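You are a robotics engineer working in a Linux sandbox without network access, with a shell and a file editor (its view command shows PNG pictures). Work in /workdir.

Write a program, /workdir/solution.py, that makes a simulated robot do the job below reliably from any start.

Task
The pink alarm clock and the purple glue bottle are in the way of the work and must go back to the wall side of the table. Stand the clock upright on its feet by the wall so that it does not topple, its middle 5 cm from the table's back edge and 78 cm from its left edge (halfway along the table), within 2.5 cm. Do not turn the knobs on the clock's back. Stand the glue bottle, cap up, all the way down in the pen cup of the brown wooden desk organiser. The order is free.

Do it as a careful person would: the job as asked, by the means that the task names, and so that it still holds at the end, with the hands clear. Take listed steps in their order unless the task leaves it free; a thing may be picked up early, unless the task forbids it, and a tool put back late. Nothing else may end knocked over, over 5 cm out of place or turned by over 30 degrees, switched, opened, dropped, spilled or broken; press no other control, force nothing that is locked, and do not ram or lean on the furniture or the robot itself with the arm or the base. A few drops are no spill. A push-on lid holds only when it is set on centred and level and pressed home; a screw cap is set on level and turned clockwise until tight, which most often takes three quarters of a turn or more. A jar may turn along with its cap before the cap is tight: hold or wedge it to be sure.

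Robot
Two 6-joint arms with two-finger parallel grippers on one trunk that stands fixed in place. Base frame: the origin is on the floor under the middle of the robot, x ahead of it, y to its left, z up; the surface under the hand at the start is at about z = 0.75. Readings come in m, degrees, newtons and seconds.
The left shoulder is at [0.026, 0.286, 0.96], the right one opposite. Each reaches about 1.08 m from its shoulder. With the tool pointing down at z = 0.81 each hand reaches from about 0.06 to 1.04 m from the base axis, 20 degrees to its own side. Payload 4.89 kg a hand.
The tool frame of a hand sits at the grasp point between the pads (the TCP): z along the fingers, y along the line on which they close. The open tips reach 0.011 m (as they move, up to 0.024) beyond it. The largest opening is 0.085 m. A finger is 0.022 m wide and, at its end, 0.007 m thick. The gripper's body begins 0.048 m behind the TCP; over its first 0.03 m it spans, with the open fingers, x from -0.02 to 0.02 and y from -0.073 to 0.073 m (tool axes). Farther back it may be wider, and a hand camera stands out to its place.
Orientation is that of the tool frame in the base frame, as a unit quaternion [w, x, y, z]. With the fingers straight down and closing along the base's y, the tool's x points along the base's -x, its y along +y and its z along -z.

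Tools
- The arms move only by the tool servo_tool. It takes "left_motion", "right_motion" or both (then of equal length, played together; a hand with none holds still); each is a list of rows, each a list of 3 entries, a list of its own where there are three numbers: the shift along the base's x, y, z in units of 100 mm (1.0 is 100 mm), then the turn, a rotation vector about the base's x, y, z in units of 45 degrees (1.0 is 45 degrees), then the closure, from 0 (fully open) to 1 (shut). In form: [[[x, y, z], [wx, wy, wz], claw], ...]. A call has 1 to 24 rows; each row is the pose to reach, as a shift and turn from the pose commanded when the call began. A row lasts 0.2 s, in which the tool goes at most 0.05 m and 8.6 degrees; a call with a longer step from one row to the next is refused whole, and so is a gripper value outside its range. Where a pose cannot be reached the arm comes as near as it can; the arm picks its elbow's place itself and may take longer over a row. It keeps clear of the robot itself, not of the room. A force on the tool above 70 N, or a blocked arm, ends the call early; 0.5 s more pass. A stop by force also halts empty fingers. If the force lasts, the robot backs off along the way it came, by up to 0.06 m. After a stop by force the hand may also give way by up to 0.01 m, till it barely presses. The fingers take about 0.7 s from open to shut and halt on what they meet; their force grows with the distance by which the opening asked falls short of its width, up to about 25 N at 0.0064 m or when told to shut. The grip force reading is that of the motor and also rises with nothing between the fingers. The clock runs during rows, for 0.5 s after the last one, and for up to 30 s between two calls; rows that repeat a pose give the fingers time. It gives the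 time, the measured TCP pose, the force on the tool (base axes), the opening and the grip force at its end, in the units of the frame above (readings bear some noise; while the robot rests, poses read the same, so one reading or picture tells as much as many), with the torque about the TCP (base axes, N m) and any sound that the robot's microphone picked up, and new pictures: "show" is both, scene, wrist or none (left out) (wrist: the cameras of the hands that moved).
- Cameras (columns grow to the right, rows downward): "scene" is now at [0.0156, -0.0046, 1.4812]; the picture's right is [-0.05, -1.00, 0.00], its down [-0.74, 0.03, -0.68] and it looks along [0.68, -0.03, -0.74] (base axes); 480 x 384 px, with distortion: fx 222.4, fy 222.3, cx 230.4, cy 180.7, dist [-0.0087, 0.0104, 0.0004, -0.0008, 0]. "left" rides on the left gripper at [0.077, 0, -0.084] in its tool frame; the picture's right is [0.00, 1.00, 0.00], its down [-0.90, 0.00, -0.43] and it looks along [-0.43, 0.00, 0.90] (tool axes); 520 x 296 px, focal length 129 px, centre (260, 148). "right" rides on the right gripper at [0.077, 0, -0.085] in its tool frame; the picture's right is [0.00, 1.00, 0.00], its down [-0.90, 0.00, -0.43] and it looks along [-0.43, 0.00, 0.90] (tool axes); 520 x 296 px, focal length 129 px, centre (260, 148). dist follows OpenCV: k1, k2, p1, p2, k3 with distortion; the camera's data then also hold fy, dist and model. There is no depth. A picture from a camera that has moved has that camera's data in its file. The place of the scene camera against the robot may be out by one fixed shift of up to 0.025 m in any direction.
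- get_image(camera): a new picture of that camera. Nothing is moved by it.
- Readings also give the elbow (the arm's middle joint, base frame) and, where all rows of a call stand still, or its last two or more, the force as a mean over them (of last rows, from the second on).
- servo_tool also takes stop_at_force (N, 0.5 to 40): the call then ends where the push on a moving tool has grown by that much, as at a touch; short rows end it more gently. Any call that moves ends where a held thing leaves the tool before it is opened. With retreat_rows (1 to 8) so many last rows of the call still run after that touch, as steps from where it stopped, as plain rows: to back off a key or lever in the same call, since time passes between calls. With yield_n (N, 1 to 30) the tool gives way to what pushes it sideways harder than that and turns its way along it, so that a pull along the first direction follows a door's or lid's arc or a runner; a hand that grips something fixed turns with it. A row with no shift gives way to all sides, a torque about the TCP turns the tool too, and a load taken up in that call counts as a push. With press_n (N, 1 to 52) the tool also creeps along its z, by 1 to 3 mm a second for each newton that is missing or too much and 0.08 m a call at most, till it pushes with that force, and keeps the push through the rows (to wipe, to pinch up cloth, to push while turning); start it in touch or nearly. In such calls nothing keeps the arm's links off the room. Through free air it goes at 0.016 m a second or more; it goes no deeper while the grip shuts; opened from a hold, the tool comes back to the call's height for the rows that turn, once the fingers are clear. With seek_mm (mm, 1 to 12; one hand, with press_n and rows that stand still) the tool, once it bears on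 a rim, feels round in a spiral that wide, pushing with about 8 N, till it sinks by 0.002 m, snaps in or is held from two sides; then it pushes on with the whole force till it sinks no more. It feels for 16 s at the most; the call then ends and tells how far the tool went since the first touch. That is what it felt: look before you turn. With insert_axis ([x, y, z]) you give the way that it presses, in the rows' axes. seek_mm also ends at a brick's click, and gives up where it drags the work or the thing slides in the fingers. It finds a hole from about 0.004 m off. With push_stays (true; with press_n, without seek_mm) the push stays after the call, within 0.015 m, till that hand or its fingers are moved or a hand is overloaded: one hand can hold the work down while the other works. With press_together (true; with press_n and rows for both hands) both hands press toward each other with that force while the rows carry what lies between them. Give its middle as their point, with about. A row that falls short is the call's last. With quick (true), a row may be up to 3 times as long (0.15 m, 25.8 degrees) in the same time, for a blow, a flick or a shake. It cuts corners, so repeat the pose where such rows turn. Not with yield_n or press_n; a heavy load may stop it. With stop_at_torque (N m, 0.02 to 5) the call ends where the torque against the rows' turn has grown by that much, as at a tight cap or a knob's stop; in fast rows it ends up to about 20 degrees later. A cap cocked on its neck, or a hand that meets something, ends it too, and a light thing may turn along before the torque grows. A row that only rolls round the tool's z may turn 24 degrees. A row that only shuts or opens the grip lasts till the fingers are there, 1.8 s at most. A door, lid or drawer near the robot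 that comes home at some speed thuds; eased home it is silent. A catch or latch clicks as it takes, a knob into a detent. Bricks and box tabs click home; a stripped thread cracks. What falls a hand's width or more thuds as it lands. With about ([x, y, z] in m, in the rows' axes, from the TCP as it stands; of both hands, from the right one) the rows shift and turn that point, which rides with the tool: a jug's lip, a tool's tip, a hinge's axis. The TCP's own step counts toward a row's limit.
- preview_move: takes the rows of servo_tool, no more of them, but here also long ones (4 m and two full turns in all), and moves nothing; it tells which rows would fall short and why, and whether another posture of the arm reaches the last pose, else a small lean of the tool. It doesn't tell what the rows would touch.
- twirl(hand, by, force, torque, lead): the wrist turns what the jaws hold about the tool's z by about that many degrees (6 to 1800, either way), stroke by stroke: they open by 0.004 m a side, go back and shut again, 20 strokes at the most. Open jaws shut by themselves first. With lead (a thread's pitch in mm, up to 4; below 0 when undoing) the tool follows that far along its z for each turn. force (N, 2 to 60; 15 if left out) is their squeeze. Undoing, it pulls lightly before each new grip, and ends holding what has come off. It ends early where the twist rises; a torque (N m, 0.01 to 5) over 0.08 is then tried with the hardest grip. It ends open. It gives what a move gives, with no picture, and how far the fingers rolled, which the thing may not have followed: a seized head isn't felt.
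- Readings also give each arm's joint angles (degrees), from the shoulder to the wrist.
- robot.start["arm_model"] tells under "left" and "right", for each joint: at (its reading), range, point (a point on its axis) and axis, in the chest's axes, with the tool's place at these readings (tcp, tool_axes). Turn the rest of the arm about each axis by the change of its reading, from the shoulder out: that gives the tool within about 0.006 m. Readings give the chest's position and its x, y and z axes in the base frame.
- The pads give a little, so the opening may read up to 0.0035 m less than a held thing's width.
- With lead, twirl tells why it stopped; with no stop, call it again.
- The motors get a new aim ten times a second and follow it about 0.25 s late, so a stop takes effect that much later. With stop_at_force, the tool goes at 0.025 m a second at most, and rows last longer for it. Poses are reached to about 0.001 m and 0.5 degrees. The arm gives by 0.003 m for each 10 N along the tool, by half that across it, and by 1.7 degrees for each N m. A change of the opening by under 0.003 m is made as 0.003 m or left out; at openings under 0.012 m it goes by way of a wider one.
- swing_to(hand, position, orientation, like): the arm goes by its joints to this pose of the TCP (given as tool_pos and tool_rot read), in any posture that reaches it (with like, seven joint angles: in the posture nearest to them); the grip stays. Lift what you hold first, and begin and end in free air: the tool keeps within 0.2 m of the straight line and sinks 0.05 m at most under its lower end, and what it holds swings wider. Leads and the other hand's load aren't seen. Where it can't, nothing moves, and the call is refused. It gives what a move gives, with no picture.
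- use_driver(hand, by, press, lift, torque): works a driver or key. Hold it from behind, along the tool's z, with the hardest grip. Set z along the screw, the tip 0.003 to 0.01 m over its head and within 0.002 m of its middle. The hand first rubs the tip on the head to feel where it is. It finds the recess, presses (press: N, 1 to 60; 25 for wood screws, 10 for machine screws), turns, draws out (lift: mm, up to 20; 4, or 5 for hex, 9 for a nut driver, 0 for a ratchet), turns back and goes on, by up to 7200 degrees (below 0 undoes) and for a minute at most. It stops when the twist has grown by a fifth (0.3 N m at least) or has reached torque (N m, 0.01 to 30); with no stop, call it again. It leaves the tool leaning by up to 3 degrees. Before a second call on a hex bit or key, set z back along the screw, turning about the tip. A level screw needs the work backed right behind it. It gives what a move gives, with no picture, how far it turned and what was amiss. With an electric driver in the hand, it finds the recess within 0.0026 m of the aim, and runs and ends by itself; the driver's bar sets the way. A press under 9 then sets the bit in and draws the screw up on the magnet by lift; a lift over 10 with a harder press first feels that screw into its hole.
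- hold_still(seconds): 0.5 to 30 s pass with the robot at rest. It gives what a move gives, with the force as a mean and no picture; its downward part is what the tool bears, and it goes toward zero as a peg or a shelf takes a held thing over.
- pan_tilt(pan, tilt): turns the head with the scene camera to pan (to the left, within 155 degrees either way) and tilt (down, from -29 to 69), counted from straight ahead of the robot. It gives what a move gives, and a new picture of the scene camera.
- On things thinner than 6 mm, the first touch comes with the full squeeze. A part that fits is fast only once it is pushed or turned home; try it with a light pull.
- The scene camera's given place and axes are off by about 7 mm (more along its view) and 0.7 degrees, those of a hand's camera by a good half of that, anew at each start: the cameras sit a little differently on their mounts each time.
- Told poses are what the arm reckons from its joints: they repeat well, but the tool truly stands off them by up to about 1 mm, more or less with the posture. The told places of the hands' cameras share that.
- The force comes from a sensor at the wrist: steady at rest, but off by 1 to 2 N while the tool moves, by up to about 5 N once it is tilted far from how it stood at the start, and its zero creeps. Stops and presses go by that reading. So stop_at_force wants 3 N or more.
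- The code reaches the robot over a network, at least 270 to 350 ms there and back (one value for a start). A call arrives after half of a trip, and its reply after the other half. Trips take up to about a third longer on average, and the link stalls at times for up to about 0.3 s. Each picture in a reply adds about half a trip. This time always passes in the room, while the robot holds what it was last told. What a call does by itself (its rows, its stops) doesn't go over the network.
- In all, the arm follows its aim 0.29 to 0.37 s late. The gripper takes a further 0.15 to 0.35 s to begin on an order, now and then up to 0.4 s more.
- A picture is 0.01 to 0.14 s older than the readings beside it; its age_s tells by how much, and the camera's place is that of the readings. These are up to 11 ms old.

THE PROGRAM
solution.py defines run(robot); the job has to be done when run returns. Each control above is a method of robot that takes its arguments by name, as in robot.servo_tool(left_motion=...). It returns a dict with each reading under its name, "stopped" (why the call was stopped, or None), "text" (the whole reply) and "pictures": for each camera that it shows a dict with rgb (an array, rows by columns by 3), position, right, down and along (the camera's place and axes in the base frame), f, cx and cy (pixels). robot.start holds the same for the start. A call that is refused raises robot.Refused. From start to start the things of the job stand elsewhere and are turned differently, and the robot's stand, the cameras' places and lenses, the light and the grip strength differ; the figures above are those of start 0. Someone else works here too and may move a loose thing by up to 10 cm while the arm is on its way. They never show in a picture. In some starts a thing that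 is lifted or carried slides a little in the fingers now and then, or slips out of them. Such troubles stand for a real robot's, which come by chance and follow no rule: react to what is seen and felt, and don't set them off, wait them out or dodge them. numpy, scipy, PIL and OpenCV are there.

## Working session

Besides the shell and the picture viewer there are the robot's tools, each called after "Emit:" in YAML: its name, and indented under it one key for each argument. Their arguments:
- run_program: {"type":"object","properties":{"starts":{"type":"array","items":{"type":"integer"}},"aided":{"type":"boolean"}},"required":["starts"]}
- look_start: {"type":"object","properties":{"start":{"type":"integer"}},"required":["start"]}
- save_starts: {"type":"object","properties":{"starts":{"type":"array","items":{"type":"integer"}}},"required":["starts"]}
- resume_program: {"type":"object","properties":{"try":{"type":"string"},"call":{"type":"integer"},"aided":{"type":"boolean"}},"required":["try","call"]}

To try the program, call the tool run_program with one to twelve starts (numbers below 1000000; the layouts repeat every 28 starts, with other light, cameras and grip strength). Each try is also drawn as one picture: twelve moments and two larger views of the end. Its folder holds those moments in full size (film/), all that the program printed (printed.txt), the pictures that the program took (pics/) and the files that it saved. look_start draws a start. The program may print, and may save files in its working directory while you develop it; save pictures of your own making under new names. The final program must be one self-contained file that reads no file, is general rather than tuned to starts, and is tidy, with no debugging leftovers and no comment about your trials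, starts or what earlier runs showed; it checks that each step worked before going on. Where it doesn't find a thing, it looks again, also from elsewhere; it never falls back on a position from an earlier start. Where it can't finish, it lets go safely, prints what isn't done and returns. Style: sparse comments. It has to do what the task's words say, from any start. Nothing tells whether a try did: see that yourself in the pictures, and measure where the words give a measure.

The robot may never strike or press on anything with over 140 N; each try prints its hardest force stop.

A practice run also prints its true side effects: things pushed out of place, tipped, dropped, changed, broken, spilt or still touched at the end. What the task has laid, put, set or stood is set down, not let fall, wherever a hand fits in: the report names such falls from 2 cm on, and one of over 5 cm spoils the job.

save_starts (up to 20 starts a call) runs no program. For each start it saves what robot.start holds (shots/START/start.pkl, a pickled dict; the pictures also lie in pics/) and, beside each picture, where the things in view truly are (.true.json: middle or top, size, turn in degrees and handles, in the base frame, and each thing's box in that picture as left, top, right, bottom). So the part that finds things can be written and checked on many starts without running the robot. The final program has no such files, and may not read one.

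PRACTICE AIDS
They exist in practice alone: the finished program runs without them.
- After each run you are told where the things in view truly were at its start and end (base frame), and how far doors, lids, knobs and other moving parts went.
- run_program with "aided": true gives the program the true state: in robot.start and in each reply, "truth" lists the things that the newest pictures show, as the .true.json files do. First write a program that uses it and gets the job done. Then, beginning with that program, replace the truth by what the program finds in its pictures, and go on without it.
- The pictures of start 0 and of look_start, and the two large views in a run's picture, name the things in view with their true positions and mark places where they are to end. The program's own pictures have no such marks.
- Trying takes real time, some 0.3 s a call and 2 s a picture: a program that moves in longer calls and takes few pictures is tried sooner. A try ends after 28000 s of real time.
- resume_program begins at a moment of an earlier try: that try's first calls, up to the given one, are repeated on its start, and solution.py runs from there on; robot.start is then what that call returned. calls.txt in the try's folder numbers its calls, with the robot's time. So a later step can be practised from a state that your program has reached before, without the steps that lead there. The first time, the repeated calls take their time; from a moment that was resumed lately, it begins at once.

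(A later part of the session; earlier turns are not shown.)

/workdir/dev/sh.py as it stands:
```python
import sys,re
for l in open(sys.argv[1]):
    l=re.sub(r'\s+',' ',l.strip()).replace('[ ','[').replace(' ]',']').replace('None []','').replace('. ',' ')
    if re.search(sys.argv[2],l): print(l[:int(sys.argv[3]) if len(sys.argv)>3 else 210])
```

```bash
cd /workdir; for d in $(ls -d runs/* | tail -4); do echo == $d; python3 dev/sh.py $d/notes.txt '^(lift|carr|LOST)' 62 | sed -E 's/^(lift|carried) \[[^,]*, [^,]*, ([0-9.]*)\].* ([0-9.]*)$/\2(\3)/' | tr '\n' ' '; echo; done
```

```text
== runs/018_start13
0.9(7.6) 0.901(4.3) LOST [0.46, -0.049, 0.854] -90.0 1 0.0824 3.9 LOST [0.454, -0.043, 0.821] -92.0 0 0.0852 0.1 LOST [0.465, -0.049, 0.825] -94.0 6 0.0812 0.2 LOST [0.465, -0.049, 0.825] -94.0 6 0.0852 0.2 0.903(3.9) LOST [0.46, -0.052, 0.856] -92.0 6 0.0824 4.1 LOST [0.467, -0.043, 0.821] -87.0 0 0.0852 0.0 0.901(6.8) LOST [0.459, -0.05, 0.849] -92.0 2 0.0824 6.7 LOST [0.465, -0.046, 0.821] -80.0 0 0.0848 0.1 0.896(4.8) 0.902(4.7) LOST [0.548, 0.021, 0.779] -49.0 87 0.0812 0.0 LOST [0.548, 0.021, 0.779] -49.0 87 0.0852 0.0 
== runs/018_start17
LOST [0.46, -0.042, 0.821] -92.0 0 0.0804 0.0 LOST [0.46, -0.042, 0.821] -92.0 0 0.0853 0.1 0.902(5.5) LOST [0.462, -0.04, 0.821] -98.0 0 0.0812 0.1 LOST [0.462, -0.04, 0.821] -98.0 0 0.0848 0.2 LOST [0.472, -0.055, 0.821] -97.0 0 0.0812 0.1 LOST [0.472, -0.055, 0.821] -97.0 0 0.0848 0.1 0.901(4.0) 0.897(3.1) 0.894(3.8) 0.901(5.5) 0.901(3.9) LOST [0.461, -0.035, 0.821] -75.0 0 0.0812 0.1 LOST [0.461, -0.035, 0.821] -75.0 0 0.0853 0.0 0.893(4.3) LOST [0.462, -0.047, 0.821] -94.0 0 0.0812 0.0 LOST [0.462, -0.047, 0.821] -94.0 0 0.0853 0.1 LOST [0.461, -0.043, 0.821] -89.0 0 0.0812 0.1 LOST [0.461, -0.043, 0.821] -89.0 0 0.0853 0.0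 0.901(3.0) 
== runs/018_start3
LOST [0.47, -0.147, 0.821] -89.0 0 0.0799 0.0 LOST [0.47, -0.147, 0.821] -89.0 0 0.0848 0.1 0.901(7.5) LOST [0.461, -0.141, 0.821] -90.0 0 0.0805 0.1 LOST [0.461, -0.141, 0.821] -90.0 0 0.0851 0.1 LOST [0.461, -0.141, 0.821] -88.0 0 0.0805 0.0 LOST [0.461, -0.141, 0.821] -88.0 0 0.0851 0.0 0.9(6.3) LOST [0.46, -0.141, 0.821] -91.0 0 0.0805 0.0 LOST [0.46, -0.141, 0.821] -91.0 0 0.0851 0.0 0.902(5.8) 0.902(7.4) LOST [0.46, -0.139, 0.821] -83.0 0 0.0805 0.0 LOST [0.46, -0.139, 0.821] -83.0 0 0.0851 0.2 0.901(6.2) LOST [0.515, -0.249, 0.784] 154.0 105 0.0812 0.5 LOST [0.515, -0.249, 0.784] 154.0 105 0.0848 0.1 
== runs/018_start6
0.901(4.3) 0.901(6.3) 0.901(4.9) 0.901(6.8) 0.9(6.7) 0.902(5.4) 0.897(4.6) LOST [0.479, -0.097, 0.825] -94.0 9 0.0809 0.0 LOST [0.479, -0.097, 0.825] -94.0 9 0.0853 0.0 0.9(4.6) LOST [0.57, -0.056, 0.781] -39.0 86 0.0803 0.0 LOST [0.57, -0.056, 0.781] -39.0 86 0.0853 0.0 
```

```bash
cd /workdir; ls; ls dev; ls runs | tail -40; cat dev/motion.py; cat dev/vis.py
```

```text
dev
pics
runs
shots
solution.py
start0
truth.py
ba.py
base.py
cal.pkl
collect.py
drift.py
fing.pkl
fing0.py
fing1.py
kin.py
m2.py
m3.py
meas.py
mont.py
motion.py
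sh.py
short.py
show.py
slip.py
t1.py
vis.py
005_start2
005_start3
005_start4
005_start5
006_start4
007_start0
007_start1
007_start2
007_start3
007_start5
007_start6
007_start7
007_start8
008_start4
009_start10
009_start11
009_start12
009_start13
009_start14
009_start15
009_start16
009_start17
009_start5
009_start9
010_start17
011_start17
012_start9
013_start17
014_start17
015_start17
016_start17
017_start13
017_start17
017_start3
017_start6
017_start8
018_start13
018_start17
018_start3
018_start6
import numpy as np, cv2, pickle
from scipy.spatial.transform import Rotation as Rot

DOWN = np.diag([-1.0, 1.0, -1.0])
UP = np.array([0.0, 0.0, 1.0])

class Trouble(Exception):
    pass

class Dropped(Trouble):
    pass

def axes_of(pose):
    return Rot.from_euler('ZXY', [pose[3], pose[5], -pose[4]], degrees=True).as_matrix() @ DOWN

def pose_of(point, axes, near=0.0):
    yaw, bank, pitch = Rot.from_matrix(axes @ DOWN).as_euler('ZXY', degrees=True)
    return np.r_[point, near + (yaw - near + 180) % 360 - 180, -pitch, bank]

def shifted(pose, by=(0, 0, 0), back=0.0):
    return np.r_[pose[:3] + by - back * axes_of(pose)[:, 2], pose[3:]]

class Arm:
    def __init__(self, robot, hand):
        self.robot, self.hand, self.claw = robot, hand, 0.0
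        self.pose = np.zeros(6)
        self.read(robot.start)

    def read(self, reply):
        w, *v = reply[self.hand + '_tool_rot']
        self.pose = pose_of(reply[self.hand + '_tool_pos'], Rot.from_quat([*v, w]).as_matrix(), self.pose[3])
        self.opening = reply[self.hand + '_opening']
        self.force = np.array(reply[self.hand + '_ft_force'])
        self.reply = reply

    def path(self, poses, step, turn):
        out, last = [], self.pose
        for pose in map(np.array, poses):
            d = pose - last
            n = int(max(1, np.ceil(np.linalg.norm(d[:3]) / step), np.ceil(np.abs(d[3:]).sum() / turn)))
            out += [last + d * k / n for k in range(1, n + 1)]
            last = pose
        return out

    def rows(self, path):
        back = axes_of(self.pose).T
        return {self.hand + '_motion': [[((p - self.pose)[:3] * 10).tolist(),
                (Rot.from_matrix(axes_of(p) @ back).as_rotvec(degrees=True) / 45).tolist(), self.claw] for p in path]}

    def reaches(self, *poses):
        try:
            reply = self.robot.preview_move(**self.rows(self.path(poses, 1.0, 60)))
        except self.robot.Refused as e:
            note('refused', e)
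            return False
        if 'fall short' in reply['text']: note('preview', self.hand, np.round(poses[0], 2), reply['text'][:150])
        return 'fall short' not in reply['text']

    def go(self, *poses, step=0.04, touch=None):
        path = self.path(poses, step, 7.0)
        extra = {'stop_at_force': touch} if touch else {}
        for k in range(0, len(path), 24):
            reply = self.robot.servo_tool(**self.rows(path[k:k + 24]), **extra)
            self.read(reply)
            note('go', self.hand, reply['time_s'], np.round(self.pose, 3), np.round(self.pose - path[k:k + 24][-1], 3)[:3], self.force, self.opening, reply['stopped'], [l for l in reply['text'].split('\n') if 'sound' in l or 'heard' in l])
            if 'left the tool' in (reply['stopped'] or ''):
                raise Dropped('it slipped out of the fingers')
            if reply['stopped'] and touch:
                return True
            miss = np.abs(self.pose - path[k:k + 24][-1])
            if reply['stopped'] or miss[:3].max() > 0.01 or miss[3:].max() > 5:
                raise Trouble('the arm fell short')
        return False

    def grip(self, claw):
        self.claw = claw
        self.read(self.robot.servo_tool(**self.rows([self.pose] * 3)))
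        note('grip', self.hand, claw, self.opening, self.force)

def note(*a):
    with open('notes.txt', 'a') as f, np.printoptions(suppress=True, linewidth=250): print(*a, file=f)
import numpy as np, cv2
from scipy.ndimage import map_coordinates
from scipy.optimize import least_squares
from scipy.spatial.transform import Rotation as Rot

FINGER_EDGES = np.array([
    [9.95, -49.0, 8.76, 9.86, -42.6, 8.7], [10.18, -42.03, 9.29, -11.81, -42.3, 9.17],
    [-11.51, -43.15, 8.98, -11.52, -43.11, -28.52], [11.88, -71.9, -58.14, 12.32, -73.97, -37.72],
    [10.08, -14.46, -48.71, 10.09, -6.74, -48.72], [10.14, -7.12, -48.93, 10.14, -0.12, -50.82],
    [6.99, -56.01, -28.17, 6.97, -55.78, -2.89]]).reshape(-1, 2, 3) / 1000
MOUNT = {'left': np.array([0.0769, 0.0, -0.0845]), 'right': np.array([0.0769, 0.0, -0.0859])}
MOUNT_AXES = np.array([[0, -0.9025, -0.4307], [1, 0, 0], [0, -0.4307, 0.9025]])

def unit(v):
    return v / np.linalg.norm(v, axis=-1, keepdims=True)

def sample(img, uv):
    return map_coordinates(img, [uv[..., 1], uv[..., 0]], order=1, mode='nearest')

class View:
    def __init__(self, pic, fix=None):
        self.rgb = pic['rgb']
        u, _, v = np.linalg.svd(np.array([pic['right'], pic['down'], pic['along']]).T)
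        self.pos, self.axes = np.array(pic['position'], float), u @ v
        if fix is not None:
            self.pos = self.pos + self.axes @ fix[:3]
            self.axes = self.axes @ Rot.from_rotvec(fix[3:6]).as_matrix()
        self.f = pic['f']
        self.centre = np.array([pic['cx'], pic['cy']]) - 0.5
    def project(self, points):
        q = (points - self.pos) @ self.axes
        return q[..., :2] / np.maximum(q[..., 2:], 1e-3) * self.f + self.centre
    def rays(self, uv):
        d = (np.asarray(uv, float) - self.centre) / self.f
        return np.concatenate([d, np.ones_like(d[..., :1])], -1) @ self.axes.T
    def on_level(self, uv, z):
        d = self.rays(uv)
        return self.pos + d * ((z - self.pos[2]) / np.minimum(d[..., 2:], -1e-3))

def calibrate(pic, hand):
    grey = np.log(cv2.GaussianBlur(pic['rgb'].astype(np.float32).mean(2), (0, 0), 0.8) + 20)
    lin = np.exp(grey)
    edges = np.concatenate([FINGER_EDGES, FINGER_EDGES[:, ::-1] * [1, -1, 1]])
    t = np.linspace(0.2, 0.8, 6)[:, None]
    points = (edges[:, :1] * (1 - t) + edges[:, 1:] * t).reshape(-1, 3)
    ahead = points + 1e-3 * np.repeat(edges[:, 1] - edges[:, 0], len(t), 0)
    mount = dict(pic, position=MOUNT[hand], right=MOUNT_AXES[:, 0], down=MOUNT_AXES[:, 1], along=MOUNT_AXES[:, 2])
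    def outline(fix):
        view = View(mount, fix)
        uv = view.project(points)
        d = unit(view.project(ahead) - uv)
        return uv, np.c_[d[:, 1], -d[:, 0]]
    normal = outline(None)[1]
    g = np.arange(-14, 14.1, 1.0) / 1000
    shifts = np.stack(np.meshgrid(g, g, g), -1).reshape(-1, 1, 3)
    uv = View(mount).project(points - shifts @ MOUNT_AXES.T)
    score = np.clip(sample(grey, uv + 2.5 * normal) - sample(grey, uv - 2.5 * normal), -0.2, 0.5).mean(1)
    fix = np.r_[shifts[score.argmax(), 0], 0, 0, 0, 0]
    for reach in (4, 3, 2):
        uv, normal = outline(fix)
        steps = np.arange(-reach, reach + 0.01, 0.25)
        prof = sample(lin, uv[:, None] + normal[:, None] * (steps[:, None] + 0.75)) - sample(lin, uv[:, None] + normal[:, None] * (steps[:, None] - 0.75))
        w = np.clip(prof - 0.7 * prof.max(1, keepdims=True), 0, None) + 1e-9
        found = uv + normal * ((w * steps).sum(1) / w.sum(1))[:, None]
        ok = (prof.max(1) > 6) & (uv[:, 1] < 292)
        def miss(x):
            return np.r_[(((outline(x)[0] - found) * normal).sum(1) + x[6])[ok] / 0.2, x[3:6] / 0.006, x[6] / 0.2]
        fix = least_squares(miss, fix, loss='soft_l1', x_scale=[1e-3] * 6 + [0.1]).x
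    return fix[:6], float((np.abs(miss(fix)[:-4]) < 2.5).sum() / len(points))
```

```bash
cd /workdir; cat dev/collect.py; cat truth.py; nproc; free -g
```

```text
exec(open('/workdir/dev/motion.py').read())
def run(robot):
    A = {h: Arm(robot, h) for h in ('left', 'right')}
    T = {t['name']: t for t in robot.start['truth']}
    log = []
    def look(c, tag):
        r = robot.get_image(camera=c)
        for t in r['truth']: T[t['name']] = t
        keep = {t['name']: t for t in r['truth'] if t['name'] in ('alarm clock', 'glue bottle', 'organiser pen cup', 'work table', 'desk organiser', 'clock alarm knob', 'clock time knob') or 'cap' in t['name']}
        log.append(dict(cam=c, tag=tag, pic=r['pictures'][c], truth=keep, pose=A[c].pose.copy() if c in A else None, opening=A[c].opening if c in A else None))
        pickle.dump(log, open('log.pkl', 'wb'))
        note('   ', tag, [(t['centre'], t['yaw'], t['tilt']) for n, t in keep.items() if n in ('alarm clock', 'glue bottle')])
    PARK = {'left': np.array([0.62, 0.55, 1.1, 0, 10, 0]), 'right': np.array([0.62, -0.5, 1.1, 0, 10, 0])}
    def park(a):
        a.go(np.r_[a.pose[:2], max(a.pose[2], 1.05), a.pose[3:]], PARK[a.hand])
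    for h in A: park(A[h]); look(h, 'park')
    robot.pan_tilt(pan=0, tilt=47); look('scene', 'scene')
    tx, ty, _ = T['work table']['centre']
    A['left'].go([0.75, 0.68, 1.03, 0, 5, 0]); look('left', 'corner'); park(A['left'])
    def survey(name):
        look('scene', 'scene_' + name)
        p = np.array(T[name]['centre'])
        a = A['left' if p[1] > -0.1 else 'right']
        for d, yaw, pitch in (((0, 0, 0.2), 0, -10), ((-0.03, 0.10, 0.17), -40, 10), ((-0.03, -0.10, 0.17), 40, 10)):
            q = np.r_[p[:2] + d[:2], 0.8 + d[2], yaw, pitch, 0]
            if a.reaches(q): a.go(q); look(a.hand, 'survey_' + name)
        park(a)
    for attempt in range(3):
        t = T['glue bottle']
        if t['tilt'] > 10: break
        c = np.array(T['organiser pen cup']['top']) + [0.002, 0.006, 0]
        def hold(p, yaw, pitch): return shifted(np.r_[p[:2], 0.866, yaw, pitch, 0], back=0.008)
        p = np.array(t['centre'])
        for hand, pitch, dyaw in [(h, l, d) for l in (45, 35) for h in ('right', 'left') for d in (0, -20, 20)]:
            a = A[hand]
            yaw = np.degrees(np.arctan2(p[1] + (.42 if hand == 'right' else -.42), p[0] - .06)) + (-25 if hand == 'right' else 25) + dyaw
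            g = hold(p, yaw, pitch); e = hold(c, 0, pitch)
            if a.reaches(shifted(g, UP * 0.1, 0.07), shifted(g, back=0.07), g, shifted(g, UP * 0.165), shifted(e, UP * 0.165), e): break
        note('plan', hand, yaw, pitch)
        try:
            a.go(shifted(g, UP * 0.1, 0.07)); look(hand, 'b_hover')
            for k in range(3):
                p = np.array(T['glue bottle']['centre']); g = hold(p, yaw, pitch)
                a.go(shifted(g, back=0.07)); look(hand, 'b_pre')
                if np.abs(p - T['glue bottle']['centre']).max() < 0.003: break
            a.go(g, step=0.015); look(hand, 'b_at'); a.grip(1); look(hand, 'b_shut')
            a.go(shifted(g, UP * 0.165), step=0.03); look(hand, 'b_lift')
            a.go(shifted(e, [-0.05, -0.06, 0.165])); look(hand, 'b_cuplook')
            a.go(shifted(e, [0, 0, 0.15]), step=0.02); look(hand, 'b_above')
            if not a.go(shifted(e, [0, 0, 0.10]), step=0.01, touch=5):
                look(hand, 'b_mouth')
                a.go(shifted(e, [0, 0, -0.004]), step=0.01, touch=5)
            look(hand, 'b_down'); a.grip(0.55); look(hand, 'b_open')
            a.go(shifted(a.pose, back=0.07), step=0.015); a.grip(0); look(hand, 'b_back')
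            a.go(shifted(a.pose, [0, -0.04, 0.08])); look(hand, 'b_check')
            park(a); break
        except Trouble as e:
            note('TROUBLE', e); look(hand, 'b_lost'); a.grip(0); park(a); survey('glue bottle')
    for attempt in range(3):
        t = T['alarm clock']
        if t['tilt'] > 10: break
        def hold(t, pitch):
            yaw = t['yaw'] + 90; r = np.radians(yaw)
            return np.r_[np.array(t['centre']) + [-0.009 * np.cos(r), -0.009 * np.sin(r), -0.007], yaw, pitch, 0]
        for hand, pitch in [(h, l) for l in (50, 42) for h in (('left', 'right') if ty > 0 else ('right', 'left'))]:
            a = A[hand]; g = hold(t, pitch); e = np.r_[tx + 0.3455, ty + 0.008, 0.814, 0, pitch, 0]
            if a.reaches(shifted(g, UP * 0.1, 0.07), shifted(g, back=0.07), g, shifted(g, UP * 0.11), shifted(e, UP * 0.11), e): break
        note('plan', hand, pitch)
        try:
            a.go(shifted(g, UP * 0.1, 0.07)); look(hand, 'c_hover')
            for k in range(3):
                t = T['alarm clock']; g = hold(t, pitch)
                a.go(shifted(g, UP * 0.01, 0.06)); look(hand, 'c_pre')
                if np.abs(np.array(t['centre']) - T['alarm clock']['centre']).max() < 0.003: break
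            a.go(shifted(g, UP * 0.01), g, step=0.008); look(hand, 'c_at'); a.grip(1); look(hand, 'c_shut')
            a.go(shifted(g, UP * 0.11), step=0.03); look(hand, 'c_lift')
            a.go(shifted(e, [-0.03, 0, 0.11])); look(hand, 'c_above')
            if not a.go(shifted(e, [0, 0, 0.08]), shifted(e, [0, 0, 0.02]), step=0.01, touch=4):
                look(hand, 'c_low')
                a.go(shifted(e, [0, 0, -0.01]), step=0.005, touch=4)
            look(hand, 'c_down'); a.grip(0); look(hand, 'c_open')
            a.go(shifted(a.pose, back=0.07), step=0.01); look(hand, 'c_back')
            a.go(shifted(a.pose, UP * 0.08)); look(hand, 'c_check')
            park(a); break
        except Trouble as e:
            note('TROUBLE', e); look(hand, 'c_lost'); a.grip(0); park(a); survey('alarm clock')
    look('scene', 'end')
import json,pickle,glob
def truth(s):
    T={}
    for c in ('scene','left','right'):
        for t in json.load(open(f'shots/{s}/pics/000_{c}.true.json'))['things']:
            T.setdefault(t['name'],t)
    return T
def start(s): return pickle.load(open(f'shots/{s}/start.pkl','rb'))
if __name__=='__main__':
  for s in range(18):
    T=truth(s); d=start(s)
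    print(s, 'L',d['left_tool_pos'],'R',d['right_tool_pos'],d['head pan, tilt'], d['chest position'])
    for n in ('alarm clock','glue bottle','organiser pen cup','work table'):
        t=T.get(n)
        print('   ',n,{k:v for k,v in t.items() if k not in('name',)} if t else None)
2
               total        used        free      shared  buff/cache   available
Mem:               3           0           3           0           0           3
Swap:              0           0           0
```

```bash
cd /workdir; cat dev/show.py; cat dev/mont.py; cat dev/slip.py; python3 - <<'E'
import pickle
L=pickle.load(open('runs/009_start9/log.pkl','rb'))
for l in L: print(l['cam'],l['tag'],None if l['pose'] is None else l['pose'].round(3), l['opening'], list(l['truth']))
print(L[2]['truth'])
print({k:v for k,v in L[2]['pic'].items() if k!='rgb'})
print({k:v for k,v in L[0]['pic'].items() if k!='rgb'})
E
```

```text
import pickle,sys,numpy as np
sys.path[:0]=['dev','.']
from mont import mont
ims=[]
for a in sys.argv[3:]:
    r,tags=a.split(':'); L=pickle.load(open(f'runs/{r}/log.pkl','rb'))
    for t in tags.split(','):
        ims+=[np.ascontiguousarray(l['pic']['rgb'][:,:,::-1]) for i,l in enumerate(L) if l['tag']==t or str(i)==t]
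mont(ims,'/tmp/a.png',int(sys.argv[1]),float(sys.argv[2]))
import sys,cv2,numpy as np
def mont(ims,out,cols=2,s=1.8):
    ims=[cv2.resize(i,None,fx=s,fy=s,interpolation=cv2.INTER_CUBIC) for i in ims]
    H=max(i.shape[0] for i in ims); W=max(i.shape[1] for i in ims)
    ims=[cv2.copyMakeBorder(i,0,H-i.shape[0],0,W-i.shape[1],cv2.BORDER_CONSTANT) for i in ims]
    while len(ims)%cols: ims.append(np.zeros_like(ims[0]))
    cv2.imwrite(out,np.vstack([np.hstack(ims[k:k+cols]) for k in range(0,len(ims),cols)]))
if __name__=='__main__':
    mont([cv2.imread(f) for f in sys.argv[4:]],sys.argv[1],int(sys.argv[2]),float(sys.argv[3]))
exec(open('/workdir/dev/motion.py').read())
def run(robot):
    r = Arm(robot, 'right'); r.go([0.62, -0.6, 1.1, 0, 10, 0])
    a = Arm(robot, 'left')
    T = {}
    def look(tag, c='left'):
        r = robot.get_image(camera=c)
        T.update(([t for t in r['truth'] if t['name'] == 'alarm clock'] + [{}])[0])
        note('   ', tag, T['centre'], T['yaw'], T['tilt'], a.opening, a.reply['left_gripper_force'])
    a.go([0.62, 0.3, 1.1, 0, 10, 0], [0.55, 0.0, 1.1, 0, 30, 0]); look('first', 'scene'); look('first')
    home = np.array(T['centre'][:2])
    for attempt in range(14):
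        if T['tilt'] > 10: break
        yaw = T['yaw'] + 90; r = np.radians(yaw)
        g = np.r_[T['centre'][0] + DX * np.cos(r), T['centre'][1] + DX * np.sin(r), 0.811 + DZ, yaw, PITCH, 0]
        try:
            if attempt == 0: a.go(shifted(g, UP * 0.12, 0.06))
            a.go(shifted(g, UP * 0.0, 0.06)); a.go(g, step=0.01); a.grip(1 - OPEN / 0.085)
            a.go(shifted(g, UP * 0.08), step=0.02); look('lift')
            e = np.r_[home, g[2], 0, PITCH, 0]
            a.go(shifted(e, UP * 0.012))
            a.go(shifted(e, UP * -0.003), touch=4)
            a.grip(0)
        except Trouble as e:
            look('LOST'); a.grip(0); robot.hold_still(seconds=1); look('LOST')
        a.go(shifted(a.pose, back=0.06)); look('back')
left park [ 0.62   0.551  1.1   -0.258  9.871 -0.323] 0.0851 ['alarm clock', 'work table', 'glue bottle', 'organiser pen cup']
right park [ 0.62  -0.5    1.1   -0.084  9.984  0.353] 0.0851 ['alarm clock', 'work table', 'glue bottle', 'organiser pen cup']
scene scene None None ['alarm clock', 'work table', 'glue bottle', 'organiser pen cup']
left corner [ 0.75   0.679  1.03  -0.099  5.158  0.349] 0.0851 ['alarm clock', 'work table', 'glue bottle', 'organiser pen cup']
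right b_hover [ 0.32   0.113  1.021 36.124 44.992 -0.475] 0.0851 ['alarm clock', 'work table', 'glue bottle', 'organiser pen cup', 'glue bottle cap']
right b_pre [3.2100e-01 1.1200e-01 9.2100e-01 3.6884e+01 4.5251e+01 3.3000e-02] 0.0851 ['alarm clock', 'work table', 'glue bottle', 'organiser pen cup', 'glue bottle cap']
right b_at [3.6100e-01 1.4100e-01 8.7200e-01 3.6836e+01 4.4975e+01 1.4000e-02] 0.0851 ['alarm clock', 'work table', 'glue bottle', 'organiser pen cup', 'glue bottle cap']
right b_shut [3.6100e-01 1.4100e-01 8.7200e-01 3.6836e+01 4.4975e+01 1.4000e-02] 0.0288 ['alarm clock', 'work table', 'glue bottle', 'organiser pen cup', 'glue bottle cap']
right b_lift [3.6000e-01 1.4200e-01 1.0370e+00 3.6836e+01 4.4975e+01 1.4000e-02] 0.0284 ['alarm clock', 'work table', 'glue bottle', 'organiser pen cup', 'glue bottle cap']
right b_cuplook [ 0.912 -0.189  1.037 -0.38  44.921  0.281] 0.0284 ['alarm clock', 'work table', 'glue bottle', 'organiser pen cup', 'glue bottle cap', 'desk organiser']
right b_above [ 9.6200e-01 -1.2800e-01  1.0210e+00  1.8000e-02  4.5134e+01 -2.5500e-01] 0.0284 ['alarm clock', 'work table', 'glue bottle', 'organiser pen cup', 'glue bottle cap', 'desk organiser']
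right b_mouth [ 9.6300e-01 -1.2800e-01  9.7200e-01  4.4000e-02  4.4773e+01  1.0600e-01] 0.0284 ['alarm clock', 'work table', 'glue bottle', 'organiser pen cup', 'glue bottle cap', 'desk organiser']
right b_down [ 9.6200e-01 -1.2700e-01  8.9600e-01  4.4000e-02  4.5134e+01  1.0600e-01] 0.0284 ['alarm clock', 'work table', 'glue bottle', 'organiser pen cup', 'glue bottle cap', 'desk organiser']
right b_open [ 9.6200e-01 -1.2800e-01  8.9600e-01  4.4000e-02  4.5134e+01  1.0600e-01] 0.0381 ['alarm clock', 'work table', 'glue bottle', 'organiser pen cup', 'glue bottle cap', 'desk organiser']
right b_back [ 9.1200e-01 -1.2800e-01  9.4500e-01  4.4000e-02  4.5134e+01  1.0600e-01] 0.0851 ['alarm clock', 'work table', 'glue bottle', 'organiser pen cup', 'glue bottle cap', 'desk organiser']
right b_check [ 9.1200e-01 -1.6800e-01  1.0250e+00  4.4000e-02  4.5134e+01  1.0600e-01] 0.0851 ['alarm clock', 'work table', 'glue bottle', 'organiser pen cup', 'glue bottle cap', 'desk organiser']
left c_hover [ 0.397 -0.092  0.96   0.201 50.055  0.159] 0.0851 ['alarm clock', 'work table', 'glue bottle', 'organiser pen cup']
left c_pre [ 0.405 -0.09   0.862 -0.152 49.798 -0.056] 0.0851 ['alarm clock', 'work table', 'glue bottle', 'organiser pen cup']
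left c_at [ 0.451 -0.091  0.814 -0.201 50.159 -0.159] 0.0851 ['alarm clock', 'work table', 'glue bottle', 'organiser pen cup']
left c_shut [ 0.451 -0.091  0.814 -0.201 50.159 -0.159] 0.0812 ['alarm clock', 'work table', 'glue bottle', 'organiser pen cup']
left c_lift [ 0.452 -0.091  0.924  0.297 49.799  0.368] 0.0812 ['alarm clock', 'work table', 'glue bottle', 'organiser pen cup']
left c_above [ 0.914  0.128  0.924 -0.305 50.055 -0.111] 0.0812 ['alarm clock', 'work table', 'glue bottle', 'organiser pen cup']
left c_low [ 0.945  0.128  0.834  0.208 50.158 -0.097] 0.0812 ['alarm clock', 'work table', 'glue bottle', 'organiser pen cup']
left c_down [ 0.944  0.127  0.814  0.208 50.158 -0.097] 0.0812 ['alarm clock', 'work table', 'glue bottle', 'organiser pen cup']
left c_open [ 0.944  0.127  0.814  0.208 50.158 -0.097] 0.0851 ['alarm clock', 'work table', 'glue bottle', 'organiser pen cup']
left c_back [ 0.891  0.127  0.859  0.208 50.158 -0.097] 0.0851 ['alarm clock', 'work table', 'glue bottle', 'organiser pen cup']
left c_check [ 0.89   0.127  0.939  0.159 50.158 -0.201] 0.0851 ['alarm clock', 'work table', 'glue bottle', 'organiser pen cup']
scene end None None ['alarm clock', 'work table', 'glue bottle', 'organiser pen cup']
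{'alarm clock': {'name': 'alarm clock', 'centre': [0.46, -0.091, 0.821], 'size': [0.083, 0.052, 0.144], 'yaw': -90.0, 'tilt': 0, 'foot_top_z': [0.749, 0.893]}, 'work table': {'name': 'work table', 'centre': [0.599, 0.12, 0.375], 'size': [1.56, 0.797, 0.75], 'yaw': -90.0, 'tilt': 0, 'foot_top_z': [0.0, 0.75]}, 'glue bottle': {'name': 'glue bottle', 'centre': [0.365, 0.145, 0.818], 'size': [0.031, 0.031, 0.137], 'yaw': 1.0, 'tilt': 0, 'foot_top_z': [0.75, 0.887]}, 'organiser pen cup': {'name': 'organiser pen cup', 'top': [0.966, -0.134, 0.754], 'size': [0.044, 0.048], 'yaw': -90.0}}
{'position': array([1.6200e-02, 1.0000e-04, 1.4818e+00]), 'right': array([ 0.0013, -1.    ,  0.    ]), 'down': array([-0.7319, -0.001 , -0.6814]), 'along': array([ 0.6814,  0.0009, -0.7319]), 'f': 215.6, 'cx': 230.4, 'cy': 180.7, 'fy': 215.5, 'dist': array([-0.0087,  0.0104,  0.0004, -0.0008,  0.    ]), 'model': 'radial', 'age_s': 0.099}
{'position': array([0.5289, 0.5508, 1.17  ]), 'right': array([ 0.0047,  1.    , -0.0048]), 'down': array([ 0.8151, -0.0011,  0.5793]), 'along': array([ 0.5793, -0.0068, -0.8151]), 'f': 128.6, 'cx': 260.0, 'cy': 148.0, 'age_s': 0.11}
```

View /workdir/start0/pics/000_scene.png

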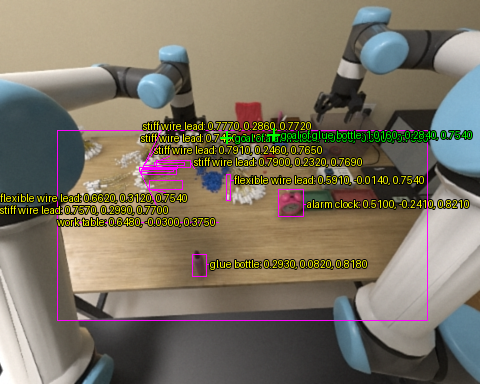

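```bash
cd /workdir; python3 dev/show.py 2 2.0 009_start9:scene 009_start10:scene 009_start11:scene 009_start12:scene
```

```text
(no output)
```

View /tmp/a.png

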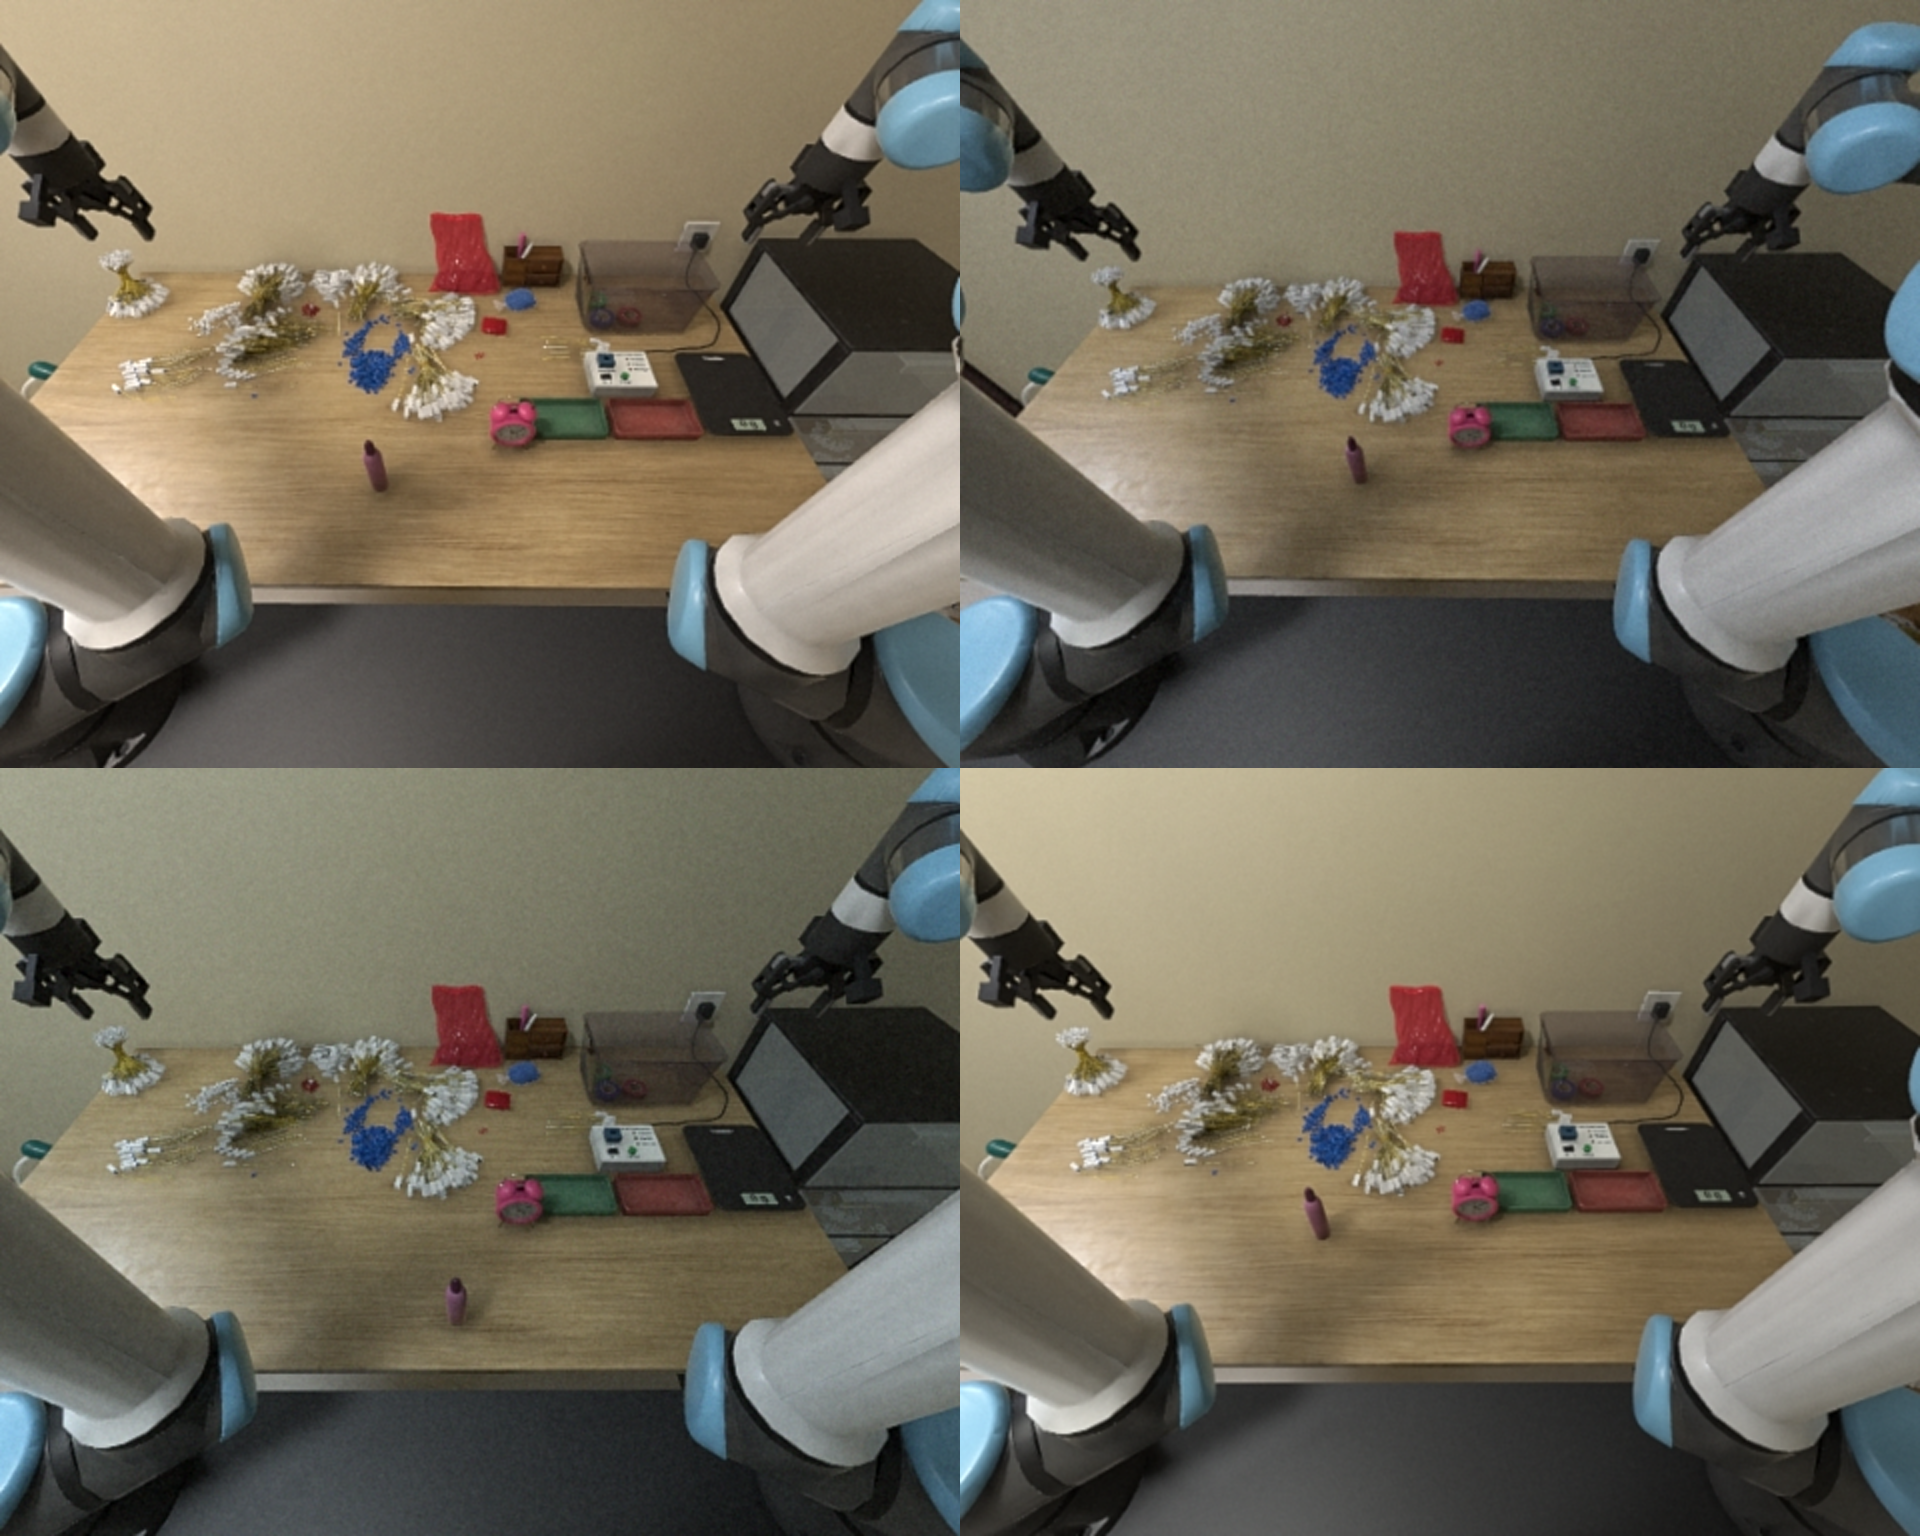

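```bash
cd /workdir; python3 dev/show.py 3 1.25 009_start11:corner,b_hover,b_pre,b_shut,b_cuplook,b_above,b_down,b_back,b_check,c_hover,c_pre,c_shut,c_above,c_back,c_check
```

```text
(no output)
```

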